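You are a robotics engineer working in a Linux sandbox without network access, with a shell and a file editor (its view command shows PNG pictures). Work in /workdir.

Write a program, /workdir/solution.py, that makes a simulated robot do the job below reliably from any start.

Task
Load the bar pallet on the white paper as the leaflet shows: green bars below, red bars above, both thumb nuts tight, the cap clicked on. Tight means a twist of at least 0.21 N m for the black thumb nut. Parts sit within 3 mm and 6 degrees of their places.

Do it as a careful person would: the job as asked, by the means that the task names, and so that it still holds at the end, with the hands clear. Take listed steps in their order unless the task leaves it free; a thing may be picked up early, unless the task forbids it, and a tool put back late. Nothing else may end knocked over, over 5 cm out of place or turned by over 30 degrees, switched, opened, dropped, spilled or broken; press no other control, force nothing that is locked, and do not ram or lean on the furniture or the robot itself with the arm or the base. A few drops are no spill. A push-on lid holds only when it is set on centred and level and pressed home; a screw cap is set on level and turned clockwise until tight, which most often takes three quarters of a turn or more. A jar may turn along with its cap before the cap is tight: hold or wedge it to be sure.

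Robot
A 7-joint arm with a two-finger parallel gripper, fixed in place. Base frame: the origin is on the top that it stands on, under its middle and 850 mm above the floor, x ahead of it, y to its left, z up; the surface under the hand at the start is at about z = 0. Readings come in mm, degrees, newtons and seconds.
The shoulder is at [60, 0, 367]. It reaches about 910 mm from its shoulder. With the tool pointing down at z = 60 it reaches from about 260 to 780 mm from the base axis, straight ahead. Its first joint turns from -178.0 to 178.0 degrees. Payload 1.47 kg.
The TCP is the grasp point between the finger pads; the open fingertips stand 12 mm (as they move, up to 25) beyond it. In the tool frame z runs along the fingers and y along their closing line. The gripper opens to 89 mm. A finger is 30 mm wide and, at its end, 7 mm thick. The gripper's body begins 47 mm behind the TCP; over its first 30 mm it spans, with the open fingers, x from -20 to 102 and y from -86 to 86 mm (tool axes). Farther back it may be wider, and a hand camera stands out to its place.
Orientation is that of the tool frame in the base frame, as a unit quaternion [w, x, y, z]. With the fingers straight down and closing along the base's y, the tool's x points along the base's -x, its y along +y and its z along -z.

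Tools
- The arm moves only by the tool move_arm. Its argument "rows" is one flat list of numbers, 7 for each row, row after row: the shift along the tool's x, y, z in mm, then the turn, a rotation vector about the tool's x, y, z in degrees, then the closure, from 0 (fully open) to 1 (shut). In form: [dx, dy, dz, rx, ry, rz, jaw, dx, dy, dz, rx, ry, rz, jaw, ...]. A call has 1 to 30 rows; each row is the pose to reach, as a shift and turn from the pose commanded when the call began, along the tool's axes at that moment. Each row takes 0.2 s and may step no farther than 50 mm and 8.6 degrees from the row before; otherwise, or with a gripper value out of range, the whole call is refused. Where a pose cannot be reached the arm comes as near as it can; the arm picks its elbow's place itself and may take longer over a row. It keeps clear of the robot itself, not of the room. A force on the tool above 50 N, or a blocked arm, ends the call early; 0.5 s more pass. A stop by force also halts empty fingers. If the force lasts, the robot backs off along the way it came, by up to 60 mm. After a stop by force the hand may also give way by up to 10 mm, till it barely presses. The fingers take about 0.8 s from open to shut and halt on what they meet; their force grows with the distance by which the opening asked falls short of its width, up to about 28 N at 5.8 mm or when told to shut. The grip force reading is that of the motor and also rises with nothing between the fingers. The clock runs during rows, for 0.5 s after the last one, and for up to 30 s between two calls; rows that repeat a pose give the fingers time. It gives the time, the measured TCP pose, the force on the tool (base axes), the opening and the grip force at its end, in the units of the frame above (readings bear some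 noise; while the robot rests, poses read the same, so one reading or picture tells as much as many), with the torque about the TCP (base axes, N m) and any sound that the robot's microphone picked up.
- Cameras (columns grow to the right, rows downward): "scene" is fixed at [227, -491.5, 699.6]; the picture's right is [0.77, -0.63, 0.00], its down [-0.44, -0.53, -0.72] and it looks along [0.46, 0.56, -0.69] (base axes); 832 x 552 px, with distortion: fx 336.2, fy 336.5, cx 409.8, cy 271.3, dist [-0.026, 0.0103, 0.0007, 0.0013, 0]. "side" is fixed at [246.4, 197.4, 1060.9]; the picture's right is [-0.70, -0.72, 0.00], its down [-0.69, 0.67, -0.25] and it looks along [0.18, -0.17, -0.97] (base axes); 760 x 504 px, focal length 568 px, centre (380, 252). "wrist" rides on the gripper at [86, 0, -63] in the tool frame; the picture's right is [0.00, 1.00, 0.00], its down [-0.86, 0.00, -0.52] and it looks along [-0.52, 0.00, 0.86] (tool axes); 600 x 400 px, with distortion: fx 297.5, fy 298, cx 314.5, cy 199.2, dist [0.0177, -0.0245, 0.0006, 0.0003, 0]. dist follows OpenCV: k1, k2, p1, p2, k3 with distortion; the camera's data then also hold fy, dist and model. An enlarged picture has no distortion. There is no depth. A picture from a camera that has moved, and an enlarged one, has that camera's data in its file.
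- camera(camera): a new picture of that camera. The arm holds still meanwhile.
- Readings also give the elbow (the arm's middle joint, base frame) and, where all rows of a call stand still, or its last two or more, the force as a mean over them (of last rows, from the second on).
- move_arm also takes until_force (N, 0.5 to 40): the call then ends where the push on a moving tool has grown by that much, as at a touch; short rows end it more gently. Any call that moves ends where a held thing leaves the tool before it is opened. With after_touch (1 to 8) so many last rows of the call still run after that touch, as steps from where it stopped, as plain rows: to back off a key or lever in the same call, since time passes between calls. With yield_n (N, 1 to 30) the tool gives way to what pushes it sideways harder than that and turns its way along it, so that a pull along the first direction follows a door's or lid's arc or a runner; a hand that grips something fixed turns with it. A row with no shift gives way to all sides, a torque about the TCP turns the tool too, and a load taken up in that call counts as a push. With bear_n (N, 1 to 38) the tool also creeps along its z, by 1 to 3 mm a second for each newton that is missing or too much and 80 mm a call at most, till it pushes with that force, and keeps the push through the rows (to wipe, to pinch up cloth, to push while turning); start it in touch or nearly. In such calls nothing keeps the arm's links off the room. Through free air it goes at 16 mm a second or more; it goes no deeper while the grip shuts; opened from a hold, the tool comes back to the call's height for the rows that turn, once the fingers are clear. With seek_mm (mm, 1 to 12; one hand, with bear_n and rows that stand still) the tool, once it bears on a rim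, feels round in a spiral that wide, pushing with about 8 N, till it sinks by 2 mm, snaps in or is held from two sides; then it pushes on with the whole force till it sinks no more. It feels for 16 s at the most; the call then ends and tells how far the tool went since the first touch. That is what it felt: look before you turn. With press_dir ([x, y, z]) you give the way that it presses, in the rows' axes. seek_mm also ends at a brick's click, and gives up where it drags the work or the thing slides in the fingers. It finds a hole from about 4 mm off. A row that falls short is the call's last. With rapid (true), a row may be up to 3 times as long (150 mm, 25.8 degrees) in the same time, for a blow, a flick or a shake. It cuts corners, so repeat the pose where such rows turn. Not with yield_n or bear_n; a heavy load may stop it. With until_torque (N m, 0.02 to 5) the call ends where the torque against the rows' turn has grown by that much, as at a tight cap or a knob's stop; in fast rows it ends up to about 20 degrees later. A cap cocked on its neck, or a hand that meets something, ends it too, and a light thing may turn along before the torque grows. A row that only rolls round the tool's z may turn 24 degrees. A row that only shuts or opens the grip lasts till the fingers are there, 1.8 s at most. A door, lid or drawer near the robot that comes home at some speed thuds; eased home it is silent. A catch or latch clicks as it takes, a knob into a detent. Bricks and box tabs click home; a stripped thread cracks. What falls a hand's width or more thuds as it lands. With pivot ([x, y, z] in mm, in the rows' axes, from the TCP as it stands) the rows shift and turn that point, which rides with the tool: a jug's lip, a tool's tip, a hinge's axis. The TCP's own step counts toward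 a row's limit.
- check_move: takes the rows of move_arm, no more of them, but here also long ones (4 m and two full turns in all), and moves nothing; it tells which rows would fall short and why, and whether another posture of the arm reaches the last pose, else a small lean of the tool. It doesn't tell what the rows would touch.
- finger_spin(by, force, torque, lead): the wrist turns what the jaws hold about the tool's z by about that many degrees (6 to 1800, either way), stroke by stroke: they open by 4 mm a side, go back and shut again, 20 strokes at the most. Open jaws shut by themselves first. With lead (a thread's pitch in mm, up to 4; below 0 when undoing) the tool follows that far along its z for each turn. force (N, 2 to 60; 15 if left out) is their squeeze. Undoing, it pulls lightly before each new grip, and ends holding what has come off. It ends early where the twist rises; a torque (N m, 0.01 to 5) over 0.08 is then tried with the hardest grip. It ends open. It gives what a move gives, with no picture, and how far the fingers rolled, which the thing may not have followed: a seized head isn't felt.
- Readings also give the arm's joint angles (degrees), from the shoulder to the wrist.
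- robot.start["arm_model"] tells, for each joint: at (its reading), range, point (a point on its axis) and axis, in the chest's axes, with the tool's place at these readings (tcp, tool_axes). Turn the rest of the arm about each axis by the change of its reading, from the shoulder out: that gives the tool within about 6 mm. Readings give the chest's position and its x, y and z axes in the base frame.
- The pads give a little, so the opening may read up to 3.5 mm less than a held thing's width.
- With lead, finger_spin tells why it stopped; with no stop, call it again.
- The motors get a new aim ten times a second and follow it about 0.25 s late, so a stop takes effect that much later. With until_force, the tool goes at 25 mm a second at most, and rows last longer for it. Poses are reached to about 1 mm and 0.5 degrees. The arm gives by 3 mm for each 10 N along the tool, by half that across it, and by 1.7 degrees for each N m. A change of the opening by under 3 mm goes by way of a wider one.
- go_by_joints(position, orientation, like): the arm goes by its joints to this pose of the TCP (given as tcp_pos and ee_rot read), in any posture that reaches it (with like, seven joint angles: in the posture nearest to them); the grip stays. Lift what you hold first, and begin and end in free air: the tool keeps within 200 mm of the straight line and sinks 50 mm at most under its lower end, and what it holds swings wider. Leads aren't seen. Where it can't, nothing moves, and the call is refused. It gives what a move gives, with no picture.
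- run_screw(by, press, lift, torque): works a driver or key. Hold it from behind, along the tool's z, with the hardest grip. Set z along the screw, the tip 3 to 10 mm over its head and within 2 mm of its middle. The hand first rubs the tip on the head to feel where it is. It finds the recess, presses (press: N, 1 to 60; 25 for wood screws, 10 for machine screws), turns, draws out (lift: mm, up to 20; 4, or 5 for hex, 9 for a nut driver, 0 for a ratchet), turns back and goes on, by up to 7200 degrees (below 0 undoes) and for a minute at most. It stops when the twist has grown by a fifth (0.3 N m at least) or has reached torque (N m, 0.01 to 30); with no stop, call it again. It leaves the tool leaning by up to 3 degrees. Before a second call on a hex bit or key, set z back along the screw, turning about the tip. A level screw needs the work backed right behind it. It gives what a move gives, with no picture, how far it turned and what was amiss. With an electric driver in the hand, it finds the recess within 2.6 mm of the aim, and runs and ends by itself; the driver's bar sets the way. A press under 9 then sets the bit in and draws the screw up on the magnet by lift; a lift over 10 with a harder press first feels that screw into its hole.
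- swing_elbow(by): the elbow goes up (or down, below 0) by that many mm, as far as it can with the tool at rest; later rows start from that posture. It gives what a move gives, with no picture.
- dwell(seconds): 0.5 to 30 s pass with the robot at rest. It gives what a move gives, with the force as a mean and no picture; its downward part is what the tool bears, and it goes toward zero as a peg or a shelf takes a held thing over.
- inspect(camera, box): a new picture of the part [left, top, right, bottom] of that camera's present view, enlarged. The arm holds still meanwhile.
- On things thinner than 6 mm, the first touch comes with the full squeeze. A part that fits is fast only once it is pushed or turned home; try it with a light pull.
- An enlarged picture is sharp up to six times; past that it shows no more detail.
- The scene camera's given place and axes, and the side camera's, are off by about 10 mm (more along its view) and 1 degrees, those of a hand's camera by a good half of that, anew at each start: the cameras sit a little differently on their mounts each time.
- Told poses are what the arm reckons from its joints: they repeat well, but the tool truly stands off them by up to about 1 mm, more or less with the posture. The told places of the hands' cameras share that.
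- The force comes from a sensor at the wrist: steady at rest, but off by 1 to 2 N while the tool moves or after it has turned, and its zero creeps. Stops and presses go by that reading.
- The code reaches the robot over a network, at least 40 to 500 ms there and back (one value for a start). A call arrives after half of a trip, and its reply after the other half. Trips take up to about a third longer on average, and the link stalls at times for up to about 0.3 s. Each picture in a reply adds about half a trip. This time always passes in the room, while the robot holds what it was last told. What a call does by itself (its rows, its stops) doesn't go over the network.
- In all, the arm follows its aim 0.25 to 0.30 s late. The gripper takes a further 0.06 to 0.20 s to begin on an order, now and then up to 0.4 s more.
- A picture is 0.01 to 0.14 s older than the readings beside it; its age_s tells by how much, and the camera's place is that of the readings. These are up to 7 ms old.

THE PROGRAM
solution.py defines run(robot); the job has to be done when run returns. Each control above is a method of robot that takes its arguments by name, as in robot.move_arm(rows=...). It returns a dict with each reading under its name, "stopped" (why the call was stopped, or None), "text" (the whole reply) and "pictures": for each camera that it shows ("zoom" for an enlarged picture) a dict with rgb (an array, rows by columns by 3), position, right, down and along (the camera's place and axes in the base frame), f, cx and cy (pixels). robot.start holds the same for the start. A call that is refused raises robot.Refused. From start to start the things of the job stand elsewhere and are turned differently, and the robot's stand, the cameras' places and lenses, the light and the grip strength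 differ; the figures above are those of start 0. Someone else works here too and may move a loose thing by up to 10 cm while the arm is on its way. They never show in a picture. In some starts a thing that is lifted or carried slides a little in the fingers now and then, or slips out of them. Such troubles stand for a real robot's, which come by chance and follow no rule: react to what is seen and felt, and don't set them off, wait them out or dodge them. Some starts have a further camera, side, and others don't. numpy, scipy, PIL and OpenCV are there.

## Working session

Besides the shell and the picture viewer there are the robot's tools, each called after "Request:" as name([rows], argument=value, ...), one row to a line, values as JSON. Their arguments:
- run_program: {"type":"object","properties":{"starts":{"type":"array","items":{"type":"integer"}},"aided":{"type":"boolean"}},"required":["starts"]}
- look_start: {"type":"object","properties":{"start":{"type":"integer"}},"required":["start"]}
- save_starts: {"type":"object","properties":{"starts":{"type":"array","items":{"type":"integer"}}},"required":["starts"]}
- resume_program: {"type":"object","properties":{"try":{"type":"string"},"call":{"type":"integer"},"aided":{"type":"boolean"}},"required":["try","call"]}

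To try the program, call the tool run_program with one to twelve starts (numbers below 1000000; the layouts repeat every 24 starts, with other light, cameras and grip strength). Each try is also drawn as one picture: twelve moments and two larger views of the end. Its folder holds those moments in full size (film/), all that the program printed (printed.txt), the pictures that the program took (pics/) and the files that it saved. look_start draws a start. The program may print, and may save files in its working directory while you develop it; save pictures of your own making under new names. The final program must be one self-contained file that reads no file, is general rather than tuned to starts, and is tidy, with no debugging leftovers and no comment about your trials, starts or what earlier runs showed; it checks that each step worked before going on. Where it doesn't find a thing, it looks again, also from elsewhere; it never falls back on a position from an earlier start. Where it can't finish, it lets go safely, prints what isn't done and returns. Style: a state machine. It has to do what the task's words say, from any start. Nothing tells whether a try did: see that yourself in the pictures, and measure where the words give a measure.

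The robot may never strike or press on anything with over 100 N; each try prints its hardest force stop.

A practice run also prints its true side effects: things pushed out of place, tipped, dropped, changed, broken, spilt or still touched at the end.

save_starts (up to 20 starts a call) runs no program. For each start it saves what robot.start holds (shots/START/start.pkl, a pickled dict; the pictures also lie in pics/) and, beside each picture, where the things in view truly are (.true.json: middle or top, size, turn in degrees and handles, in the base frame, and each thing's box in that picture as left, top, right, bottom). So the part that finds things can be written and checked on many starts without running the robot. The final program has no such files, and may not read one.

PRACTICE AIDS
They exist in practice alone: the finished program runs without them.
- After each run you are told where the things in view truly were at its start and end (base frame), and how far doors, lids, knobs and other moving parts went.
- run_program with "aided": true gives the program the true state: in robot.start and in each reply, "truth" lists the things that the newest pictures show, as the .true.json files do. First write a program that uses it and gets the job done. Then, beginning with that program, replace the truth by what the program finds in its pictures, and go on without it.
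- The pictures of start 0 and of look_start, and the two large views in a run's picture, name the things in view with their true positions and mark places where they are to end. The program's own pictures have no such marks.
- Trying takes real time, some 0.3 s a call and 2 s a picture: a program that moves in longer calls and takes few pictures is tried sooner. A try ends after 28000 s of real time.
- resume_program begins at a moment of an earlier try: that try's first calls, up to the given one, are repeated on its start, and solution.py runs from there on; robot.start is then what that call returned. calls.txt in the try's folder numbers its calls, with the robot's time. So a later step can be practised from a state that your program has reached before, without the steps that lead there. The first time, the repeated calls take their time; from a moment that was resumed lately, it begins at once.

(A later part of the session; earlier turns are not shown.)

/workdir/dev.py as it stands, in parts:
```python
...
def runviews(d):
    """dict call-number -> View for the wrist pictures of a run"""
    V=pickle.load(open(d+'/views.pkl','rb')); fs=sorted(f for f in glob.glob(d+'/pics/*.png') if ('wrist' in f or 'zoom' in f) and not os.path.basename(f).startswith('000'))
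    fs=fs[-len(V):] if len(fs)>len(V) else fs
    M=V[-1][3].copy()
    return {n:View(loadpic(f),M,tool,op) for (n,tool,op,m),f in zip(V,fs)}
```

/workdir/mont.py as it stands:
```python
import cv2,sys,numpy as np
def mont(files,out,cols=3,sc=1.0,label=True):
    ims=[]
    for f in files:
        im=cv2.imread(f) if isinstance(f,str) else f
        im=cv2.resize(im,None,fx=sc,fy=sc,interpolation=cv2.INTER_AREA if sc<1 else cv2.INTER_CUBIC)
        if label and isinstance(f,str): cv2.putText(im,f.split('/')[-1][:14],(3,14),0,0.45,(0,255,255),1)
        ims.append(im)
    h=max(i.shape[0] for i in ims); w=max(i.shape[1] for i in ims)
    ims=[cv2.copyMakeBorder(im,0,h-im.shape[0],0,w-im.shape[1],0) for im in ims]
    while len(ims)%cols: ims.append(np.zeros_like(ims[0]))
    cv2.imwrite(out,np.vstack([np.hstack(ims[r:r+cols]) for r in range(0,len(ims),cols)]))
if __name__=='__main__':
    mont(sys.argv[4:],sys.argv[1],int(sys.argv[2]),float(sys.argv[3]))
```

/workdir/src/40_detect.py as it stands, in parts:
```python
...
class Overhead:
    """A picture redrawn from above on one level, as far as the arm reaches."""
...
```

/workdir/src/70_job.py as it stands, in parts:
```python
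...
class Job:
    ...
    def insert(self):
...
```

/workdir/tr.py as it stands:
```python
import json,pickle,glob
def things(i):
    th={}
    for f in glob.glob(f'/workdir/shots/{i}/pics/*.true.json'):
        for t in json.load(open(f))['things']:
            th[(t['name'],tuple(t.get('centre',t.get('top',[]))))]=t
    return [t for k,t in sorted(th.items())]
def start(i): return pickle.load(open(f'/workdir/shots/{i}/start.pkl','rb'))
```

Request:
run_program(starts=[6,12])

```text
start 6: the program ran to its end; ended at 62 s after 39 calls; force stops 0; side effects: none; picture: runs/015_start6/film.png
truly, at the start (base frame, mm): green anodised bar middle [325.0, -23.0, 17.0], turned -51.0 degrees; green anodised bar middle [431.0, -306.0, 13.0], turned -67.0 degrees; green anodised bar middle [392.0, -89.0, 17.0], turned -45.0 degrees; green anodised bar middle [427.0, -124.0, 17.0], turned -47.0 degrees; green anodised bar middle [588.0, -166.0, 13.0], turned -146.0 degrees; red anodised bar middle [597.0, 96.0, 13.0], turned 75.0 degrees; red anodised bar middle [450.0, 39.0, 17.0], turned -45.0 degrees; red anodised bar middle [485.0, 4.0, 17.0], turned -45.0 degrees; red anodised bar middle [716.0, -8.0, 13.0], turned -42.0 degrees; red anodised bar middle [556.0, -66.0, 17.0], turned -46.0 degrees; yellow divider middle [301.0, 441.0, 22.0], turned -47.0 degrees; white strap middle [472.0, 259.0, 20.0], turned -47.0 degrees; black thumb nut middle [334.0, 181.0, 9.0], turned -74.0 degrees; black thumb nut middle [275.0, 253.0, 8.0], turned -24.0 degrees; blue cap middle [174.0, 370.0, 9.0], turned -117.0 degrees; bar pallet middle [335.0, 104.0, 49.0], turned -48.0 degrees
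truly, at the end (base frame, mm): green anodised bar middle [325.0, -23.0, 17.0], turned -51.0 degrees; green anodised bar middle [431.0, -306.0, 13.0], turned -67.0 degrees; green anodised bar middle [392.0, -89.0, 17.0], turned -45.0 degrees; green anodised bar middle [427.0, -124.0, 17.0], turned -47.0 degrees; green anodised bar middle [588.0, -166.0, 13.0], turned -146.0 degrees; red anodised bar middle [597.0, 96.0, 13.0], turned 75.0 degrees; red anodised bar middle [450.0, 39.0, 17.0], turned -45.0 degrees; red anodised bar middle [485.0, 4.0, 17.0], turned -45.0 degrees; red anodised bar middle [716.0, -8.0, 13.0], turned -42.0 degrees; red anodised bar middle [556.0, -66.0, 17.0], turned -46.0 degrees; yellow divider middle [301.0, 441.0, 22.0], turned -47.0 degrees; white strap middle [472.0, 259.0, 20.0], turned -47.0 degrees; black thumb nut middle [334.0, 181.0, 9.0], turned -74.0 degrees; black thumb nut middle [275.0, 253.0, 8.0], turned -24.0 degrees; blue cap middle [174.0, 370.0, 9.0], turned -117.0 degrees; bar pallet middle [335.0, 104.0, 49.0], turned -48.0 degrees

start 12: the program ran to its end; ended at 73 s after 40 calls; force stops 0; side effects: none; picture: runs/015_start12/film.png
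truly, at the start (base frame, mm): green anodised bar middle [321.0, -18.0, 17.0], turned -44.0 degrees; green anodised bar middle [356.0, -54.0, 17.0], turned -46.0 degrees; green anodised bar middle [539.0, -197.0, 13.0], turned 161.0 degrees; green anodised bar middle [465.0, -156.0, 17.0], turned -56.0 degrees; green anodised bar middle [697.0, -23.0, 13.0], turned -178.0 degrees; red anodised bar middle [416.0, 75.0, 16.0], turned -46.0 degrees; red anodised bar middle [450.0, 40.0, 17.0], turned -44.0 degrees; red anodised bar middle [485.0, 4.0, 17.0], turned -45.0 degrees; red anodised bar middle [520.0, -31.0, 17.0], turned -43.0 degrees; red anodised bar middle [615.0, 84.0, 13.0], turned -131.0 degrees; yellow divider middle [281.0, 444.0, 22.0], turned -45.0 degrees; white strap middle [458.0, 267.0, 20.0], turned -45.0 degrees; black thumb nut middle [322.0, 251.0, 8.0], turned -97.0 degrees; black thumb nut middle [109.0, 310.0, 8.0], turned -29.0 degrees; blue cap middle [337.0, 214.0, 10.0], turned -136.0 degrees; pallet leaflet middle [541.0, 459.0, 133.0], turned -57.0 degrees
truly, at the end (base frame, mm): green anodised bar middle [321.0, -18.0, 17.0], turned -44.0 degrees; green anodised bar middle [356.0, -54.0, 17.0], turned -46.0 degrees; green anodised bar middle [539.0, -197.0, 13.0], turned 161.0 degrees; green anodised bar middle [465.0, -156.0, 17.0], turned -56.0 degrees; green anodised bar middle [697.0, -23.0, 13.0], turned -178.0 degrees; red anodised bar middle [416.0, 75.0, 16.0], turned -46.0 degrees; red anodised bar middle [450.0, 40.0, 17.0], turned -44.0 degrees; red anodised bar middle [485.0, 4.0, 17.0], turned -45.0 degrees; red anodised bar middle [520.0, -31.0, 17.0], turned -43.0 degrees; red anodised bar middle [615.0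, 84.0, 13.0], turned -131.0 degrees; yellow divider middle [281.0, 444.0, 22.0], turned -45.0 degrees; white strap middle [458.0, 267.0, 20.0], turned -45.0 degrees; black thumb nut middle [322.0, 251.0, 8.0], turned -97.0 degrees; black thumb nut middle [109.0, 310.0, 8.0], turned -29.0 degrees; blue cap middle [337.0, 214.0, 10.0], turned -136.0 degrees; bar pallet middle [309.0, 95.0, 52.0], turned -33.0 degrees
```

```bash
cd /workdir; for s in 6 12; do sed -n '/^  *#3[0-9] /,$p' runs/015_start$s/log.txt | grep -v "camera\|inspect" | grep -v "^    [a-z]" | cut -c1-130 | tail -17; done
```

```text
   #30 48s go_by_ [424.  207.2 380.2] F [-0.4  0.7  0.7] o 88.7  [ 27 -12   2 120   0  71 -90]  
   #31 52s go_by_ [363.4 127.9 300.4] F [-0.9  1.4  0.3] o 88.7  [ 20 -26   2 146   1  60  89]  
   #34 58s go_by_ [363.6 128.1 300.2] F [-0.5  1.   0.1] o 88.7  [ 24 -26  -1 146   0  60 -90]  
   #37 61s go_by_ [363.4 128.  300.1] F [-0.1  0.1  0.1] o 88.7  [  24  -26   -1  146    0   60 -150]  
pallet [ 362.6  127.5   71.9  -54.3 -128.6   67.6] 0.8142857142857143 0.7030760464041115
  opt 1 0 inf -7.0 [ 10.  12.   3. 163.  18.   8. 133.]
  opt 1 5 inf -0.9 [ 13.  13.   6. 162.  56.   5. 101.]
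  opt 1 10 inf 5.1 None
  opt 1 15 inf 10.8 None
  opt 1 20 inf 16.3 None
  opt 1 25 inf 18.0 None
  opt 3 0 inf -7.0 [ 29.   7.   4. 169.  32.   5. 138.]
  opt 3 5 inf -0.9 [ 36.   9.   4. 165.  78.   3.  99.]
  opt 3 10 inf 5.1 None
  opt 3 15 inf 10.8 None
  opt 3 20 inf 16.3 None
  opt 3 25 inf 22.1 None
   #31 58s go_by_ [401.6 199.7 380. ] F [0.1 0.3 0. ] o 88.9  [ 30 -16   0 125   0  71 -90]  
   #32 63s go_by_ [330.1 130.2 300. ] F [ 0.3  0.2 -0.1] o 88.9  [ 24 -33   2 151   1  62  89]  
   #35 68s go_by_ [330.2 130.2 299.7] F [0.3 0.  0.2] o 88.9  [ 26 -33   0 151   0  62 -90]  
   #38 72s go_by_ [330.4 130.  300.2] F [ 0.   0.1 -0.1] o 88.9  [  28  -33   -2  151   -2   62 -149]  
pallet [ 325.9  127.9   73.8  -48.6 -143.3   81. ] 0.8480392156862745 0.7795688788335847
  opt 1 0 inf -7.1 [ 54.  12. -48. 169. -41.  -5. 171.]
  opt 1 5 inf -1.0 [ 17.  10.  -1. 174.  11. -14. 128.]
  opt 1 10 inf 4.9 [  5.  12.   0. 176.  -8. -21. 136.]
  opt 1 15 inf 10.6 None
  opt 1 20 inf 16.2 None
  opt 1 25 inf 21.9 None
  opt 3 0 inf -7.1 None
  opt 3 5 inf -1.0 None
  opt 3 10 inf 4.9 None
  opt 3 15 inf 10.6 None
  opt 3 20 inf 12.3 None
  opt 3 25 inf 2.3 None
```

```bash
cd /workdir; cat > ex/t4.py <<'E'
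import sys; sys.path.insert(0,'/workdir')
from dev import *
def crop(ch,im):
    M=np.array([[1,0,(ch.low[0]-60)/2],[0,1,(ch.low[1]+120)/2]],float); return cv2.warpAffine(im,M,(250,260),flags=cv2.INTER_NEAREST)[::-1]
rows=[]
for d,ks in (('015_start6',(-3,-2)),('015_start12',(-3,-2)),('014_start21',(1,)),('014_start16',(1,))):
    sv=[v for k,v in runviews('runs/'+d).items() if v.focal[0]<320]
    for k in ks:
        ch=Overhead(sv[k],0.); light=cv2.GaussianBlur(np.log(ch.rgb+16),(0,0),0.8); K=np.ones((4,4))
        g=cv2.morphologyEx(light.mean(2),cv2.MORPH_GRADIENT,K); c=cv2.morphologyEx(light-light.mean(2,keepdims=True),cv2.MORPH_GRADIENT,K).max(2)
        f=lambda a:cv2.applyColorMap(np.clip(a*255*ch.known,0,255).astype(np.uint8),cv2.COLORMAP_JET)
        rows.append(np.vstack([crop(ch,np.clip(ch.rgb*ch.known[...,None],0,255).astype(np.uint8)[...,::-1].copy()),crop(ch,f(g)),crop(ch,f(c*4))]))
cv2.imwrite('tmp/a.png',np.hstack(rows))
E
python3 ex/t4.py
```

```text
(no output)
```

View /workdir/tmp/a.png

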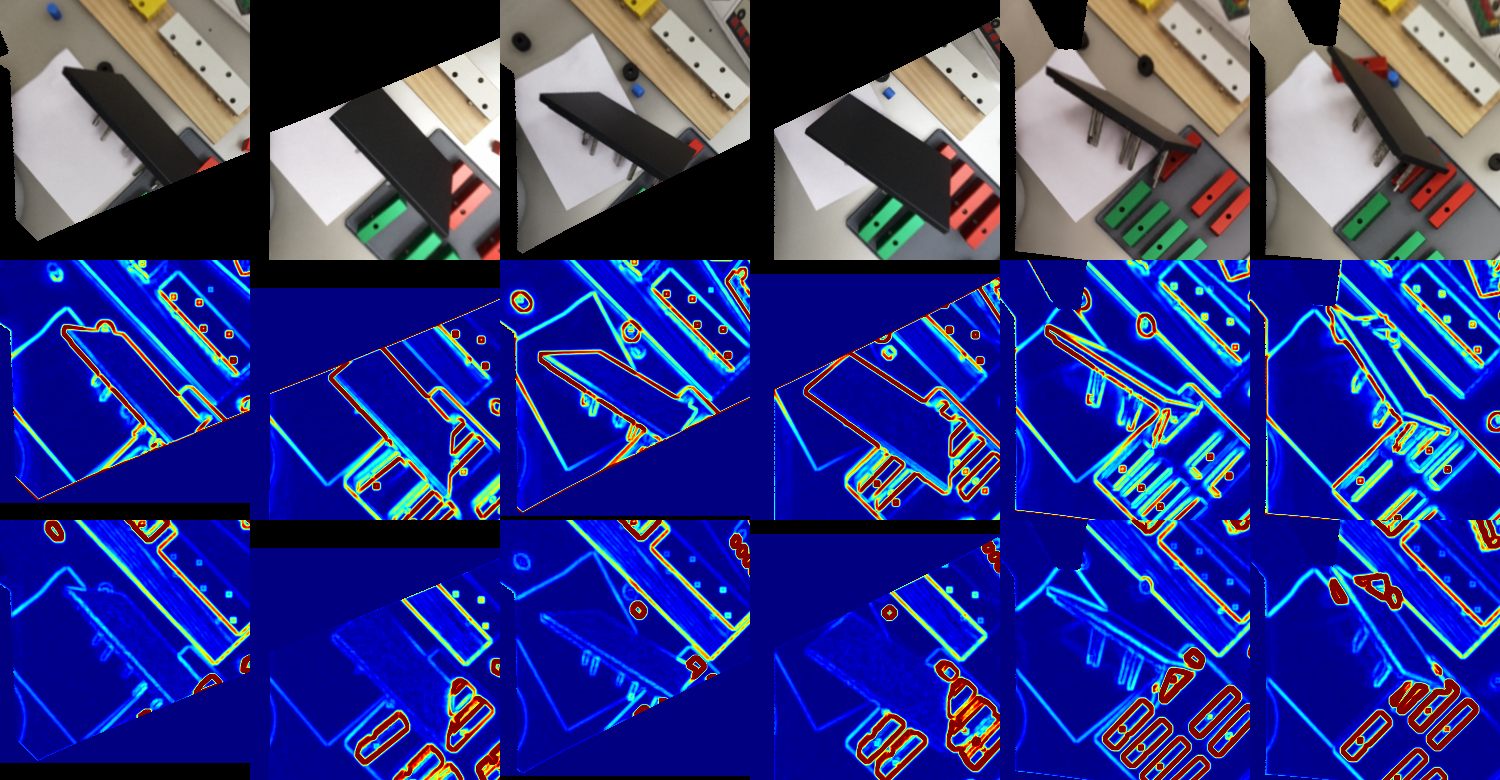

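```bash
cd /workdir && wc -l src/*.py && cat build.sh && ls ex runs | head -150
```

```text
    9 src/00_head.py
   90 src/10_geometry.py
  154 src/20_parts.py
  238 src/30_vision.py
  221 src/40_detect.py
  224 src/50_arm.py
  247 src/60_plan.py
  488 src/70_job.py
 1671 total
#!/bin/bash
cd /workdir; for f in src/*.py; do cat $f; echo; done | cat -s > /dev/null
if [ "$1" = final ]; then cat src/*.py > solution.py; else cat src/*.py ex/debug.py $@ > solution.py; fi
python3 -c "import ast;ast.parse(open('/workdir/solution.py').read())" && wc -l solution.py
ex:
d1.py
d2.py
d3.py
debug.py
e1.py
e2.py
e3.py
e4.py
e5.py
geo.py
h1.py
k1.py
lib0.py
m1.py
m2.py
map.py
mkres.py
nuttest.py
p1.py
r1.py
s1.py
seg.sh
smoke.py
sub.py
sum.sh
t1.py
t2.py
t3.py
t4.py
v1.py
v2.py
v3.py
v4.py
v5.py
v6.py

runs:
003_start1
004_start4
005_start4
006_start4
007_start4
008_start4
009_start4
010_start0
011_start13
011_start2
011_start4
012_start10
012_start15
012_start2
012_start20
012_start3
012_start4
012_start5
012_start9
013_start20
014_start12
014_start13
014_start15
014_start16
014_start17
014_start2
014_start21
014_start3
014_start5
014_start6
014_start8
014_start9
015_start12
015_start6
```

```bash
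cd /workdir && cat src/00_head.py src/10_geometry.py src/20_parts.py
```

```text
import collections
import enum
import functools
import itertools

import cv2
import numpy as np
from scipy.spatial.transform import Rotation

# ---------------------------------------------------------------- geometry

UP = np.array([0.0, 0.0, 1.0])


def unit(v):
    return v / np.maximum(np.linalg.norm(v, axis=-1, keepdims=True), 1e-9)


def turn(degrees):
    """Rotation matrix of a rotation vector in degrees."""
    return cv2.Rodrigues(np.radians(np.asarray(degrees, float)))[0]


def turn_of(rotation):
    return Rotation.from_matrix(rotation[:3, :3]).as_rotvec(degrees=True)


def frame(position=(0, 0, 0), rotation=None):
    pose = np.eye(4)
    pose[:3, 3] = position
    if rotation is not None:
        pose[:3, :3] = rotation
    return pose


def flat(x, y, z, yaw):
    """Pose of a thing that lies level."""
    return frame((x, y, z), turn((0, 0, yaw)))


def hand_down(position, yaw):
    """Tool pose with the fingers down and the camera side towards `yaw`."""
    return frame(position, turn((0, 0, yaw)) @ np.diag([1.0, -1.0, -1.0]))


def inverse(pose):
    return frame(-pose[:3, :3].T @ pose[:3, 3], pose[:3, :3].T)


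def carry(pose, points):
    return np.asarray(points, float) @ pose[:3, :3].T + pose[:3, 3]


def shifted(pose, shift):
    return frame(pose[:3, 3] + shift, pose[:3, :3])


def yaw_of(pose):
    return np.degrees(np.arctan2(pose[1, 0], pose[0, 0]))


def tilt_of(pose):
    return np.degrees(np.arccos(np.clip(pose[2, 2], -1, 1)))


def wrap(degrees):
    return (degrees + 180) % 360 - 180


def gap(a, b):
    """Distance seen from above between two points or poses."""
    a, b = (np.asarray(v)[:2, 3] if np.shape(v) == (4, 4) else np.asarray(v)[:2] for v in (a, b))
    return float(np.linalg.norm(a - b))


def alike(a, b, millimetres, degrees):
    change = inverse(a) @ b
    return np.linalg.norm(change[:3, 3]) < millimetres and np.linalg.norm(turn_of(change)) < degrees


def heading(yaw):
    return np.array([np.cos(np.radians(yaw)), np.sin(np.radians(yaw)), 0.0])


def block(low, high, bevel=0.0):
    """Corners of a box with bevelled edges."""
    middle, half = (np.add(low, high) / 2, np.subtract(high, low) / 2)
    signs = np.array(list(itertools.product((-1, 1), repeat=3)))
    if not bevel:
        return middle + signs * half
    return np.vstack([middle + signs * (half - bevel * (1 - axis)) for axis in np.eye(3)])


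def drum(x, y, levels, sides=24):
    """Corners of an upright solid of revolution; levels are (radius, height)."""
    angle = np.arange(sides) * 2 * np.pi / sides
    return np.vstack([np.c_[x + r * np.cos(angle), y + r * np.sin(angle), np.full(sides, z)]
                      for r, z in levels])

# ---------------------------------------------------------------- the parts and the hand

# Every part has its origin in its middle and its holes along z. A bar's x points to its hole.
# The pallet's origin is under its middle; pins 0, 2 and 4 stand on its +y side.
PINS = [(41.0 * (k - 2), 14.0 * (-1) ** k, top) for k, top in enumerate((92.0, 78.0, 88.0, 78.0, 92.0))]
BAR_HOLE = 14.0
PALLET_TOP = 12.0
HALF = {"green": (52.5, 12.5, 12.5), "red": (52.5, 12.5, 12.5), "divider": (110.0, 25.0, 4.0),
        "strap": (110.0, 25.0, 4.0), "nut": (15.7, 15.7, 8.0), "cap": (10.0, 10.0, 9.0),
        "pallet": (113.0, 65.0, 6.0)}
TIPPED = frame((0, 0, 61), turn((-123, 0, 0)))  # how the pallet lies when it has fallen on to its pins
BARS, PLATES, ROUND = ("green", "red"), ("divider", "strap"), ("nut", "cap")
# The leaflet's steps: part, height of its underside on the pallet, pins.
LEAFLET = [("green", 12.0, (0, 1, 2, 3, 4)), ("divider", 37.0, (2,)), ("red", 45.0, (0, 1, 2, 3, 4)),
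           ("strap", 70.0, (2,)), ("nut", 78.0, (0, 4)), ("cap", 78.0, (2,))]


class Shape:
    """A part as the camera sees it: convex solids, round rims and the creases between faces."""

    def __init__(self, solids, rims=(), creases=(), corners=None):
        self.solids = solids    # (corners, the cue that is stronger inside the outline)
        self.rims = rims        # (middle, outward normal, radius, cue)
        self.creases = creases  # (both ends, the normals of both faces)
        self.corners = solids[0][0] if corners is None else corners


def box_creases(half):
    faces = np.vstack([np.eye(3), -np.eye(3)])
    return [(half * (a + b + np.outer((1, -1), np.cross(a, b))), np.array([a, b]))
            for a, b in itertools.combinations(faces, 2) if a @ b == 0]


def make_shape(kind):
    half = np.array(HALF[kind])
    if kind in BARS:
        normals = np.array([UP, -UP, (0, 1, 0), (0, -1, 0)])
        rims = [((BAR_HOLE, 0, 0) + 12.5 * n, n, 5.4, "hole") for n in normals]
        return Shape([(block(-half, half, 2.0), kind)], rims, box_creases(half - 1.3))
    if kind in PLATES:
        rims = [((x, y, 0) + 4 * n, n, 5.5, "hole") for x, y, _ in PINS for n in (UP, -UP)]
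        return Shape([(block(-half, half), "yellow" if kind == "divider" else "any")], rims, box_creases(half))
    if kind == "nut":
        knob = drum(0, 0, [(15.7, -3), (15.7, 8)], 48)
        rims = [(8 * UP, UP, 5.1, "any"), (8 * UP, UP, 15.7, "any"),
                (-8 * UP, -UP, 5.1, "hole"), (-8 * UP, -UP, 11.0, "any"), (-3 * UP, -UP, 15.7, "any")]
        return Shape([(knob, "dark")], rims, corners=np.vstack([knob, drum(0, 0, [(11, -8)])]))
    if kind == "cap":
        return Shape([(drum(0, 0, [(10, -9), (10, 7.4), (8.4, 9)]), "blue")], [(-9 * UP, -UP, 5.2, "hole")])
    pins = [(drum(x, y, [(5, top - 22), (5, top - 2.5), (3.6, top)], 16), "any") for x, y, top in PINS]
    return Shape([(block((-113, -65, 0), (113, 65, PALLET_TOP), 1.5), "dark")] + pins)


def skin(low, high, spacing):
    """Points on the faces of a box."""
    ticks = [np.linspace(a, b, int(np.ceil((b - a) / spacing)) + 1) for a, b in zip(low, high)]
    grid = np.stack(np.meshgrid(*ticks), -1).reshape(-1, 3)
    return grid[(np.isclose(grid, low) | np.isclose(grid, high)).any(1)]


def make_skin(kind):
    half = np.array(HALF[kind])
    if kind in ROUND:
        return drum(0, 0, [(r * half[0], z * half[2]) for r in (0.5, 1) for z in (-1, 0, 1)], 16)
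    if kind == "pallet":
        pins = [drum(x, y, [(5, z) for z in np.arange(top, PALLET_TOP, -5)], 8) for x, y, top in PINS]
        return np.vstack(pins + [skin((-113, -65, 0), (113, 65, PALLET_TOP + 4), 8)])
    return skin(-half, half, 6)


SHAPE = {kind: make_shape(kind) for kind in HALF}
SKIN = {kind: make_skin(kind) for kind in HALF}


def seat_on_pallet(kind, level, pin):
    """Where a part belongs, in the pallet's frame."""
    x, y, _ = PINS[pin]
    z = level + HALF[kind][2]
    if kind in BARS:
        return flat(x, 0, z, 90 * np.sign(y))
    return flat(0, 0, z, 0) if kind in PLATES else flat(x, y, z, 0)


class Part:
    """A part at a pose.

    `share` is how much of its outline lies on edges in the best view, `agreed` the mean of that over
    the views, and `score` the count of outline points on an edge less a penalty for the others.
    """

    def __init__(self, kind, pose):
        self.kind, self.pose = kind, pose
        self.share = self.agreed = self.score = 0.0
        self.views = []

    @property
    def middle(self):
        return self.pose[:3, 3]

    @property
    def corners(self):
        return carry(self.pose, SHAPE[self.kind].corners)

    @property
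    def points(self):
        return carry(self.pose, SKIN[self.kind])


FULL_OPENING = 88.8
CAMERA_IN_TOOL = np.array([86.0, 0.0, -63.0])


def tip_reach(opening):
    """How far the fingertips stand beyond the TCP."""
    return np.sqrt(55.0 ** 2 - (opening / 2 - 9) ** 2) - 30.0


def finger_boxes(opening):
    """Both fingers with their links as (low, high) corners in the tool frame."""
    tip, inner = tip_reach(opening), opening / 2
    one = [((-15, inner, tip - 20), (15, inner + 7, tip)), ((-16, inner, tip - 38), (16, inner + 13, tip - 20)),
           ((-16, inner, tip - 50), (16, inner + 22, tip - 38)), ((-16, inner, tip - 70), (16, inner + 34, tip - 50))]
    return one + [((a[0], -b[1], a[2]), (b[0], -a[1], b[2])) for a, b in one]


def hand_boxes(opening):
    wide = max(55.0, opening / 2 + 42)
    return np.array(finger_boxes(opening) + [
        ((-10, -wide, -100), (10, wide, -45)), ((-22, -55, -75), (22, 55, -47)),
        ((-32, -58, -110), (32, 58, -75)), ((-44, -58, -210), (44, 58, -110)),
        ((-68, -26, -145), (-30, 26, -82)), ((66, -17, -86), (104, 17, -46)), ((30, -8, -125), (80, 8, -70))], float)


def hand_clearance(tool, opening, points):
    """Least distance from the hand to the points; below zero where it would hit one."""
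    local = carry(inverse(tool), points)
    local = local[(np.abs(local - (18, 0, -92)) < (125, 125, 158)).all(1)]
    if not len(local):
        return 40.0
    boxes = hand_boxes(opening)
    outside = np.maximum(boxes[:, 0, None] - local, local - boxes[:, 1, None])
    return float(min(40.0, (np.linalg.norm(np.maximum(outside, 0), axis=2) + np.minimum(outside.max(2), 0)).min()))


def hand_lowest(tool, opening):
    """Heights of the lowest point of the fingertips and of the rest of the hand."""
    heights = [carry(tool, block(*box))[:, 2].min() for box in hand_boxes(opening)]
    return min(heights[0], heights[4]), min(heights[1:4] + heights[5:])


# The robot's own plate and foot.
PLATE = np.array([(-135, -132, 74), (141, 212, 101)])
STAND = [skin(*PLATE, 10), drum(60, 0, [(64, z) for z in range(105, 300, 10)], 36)]
```

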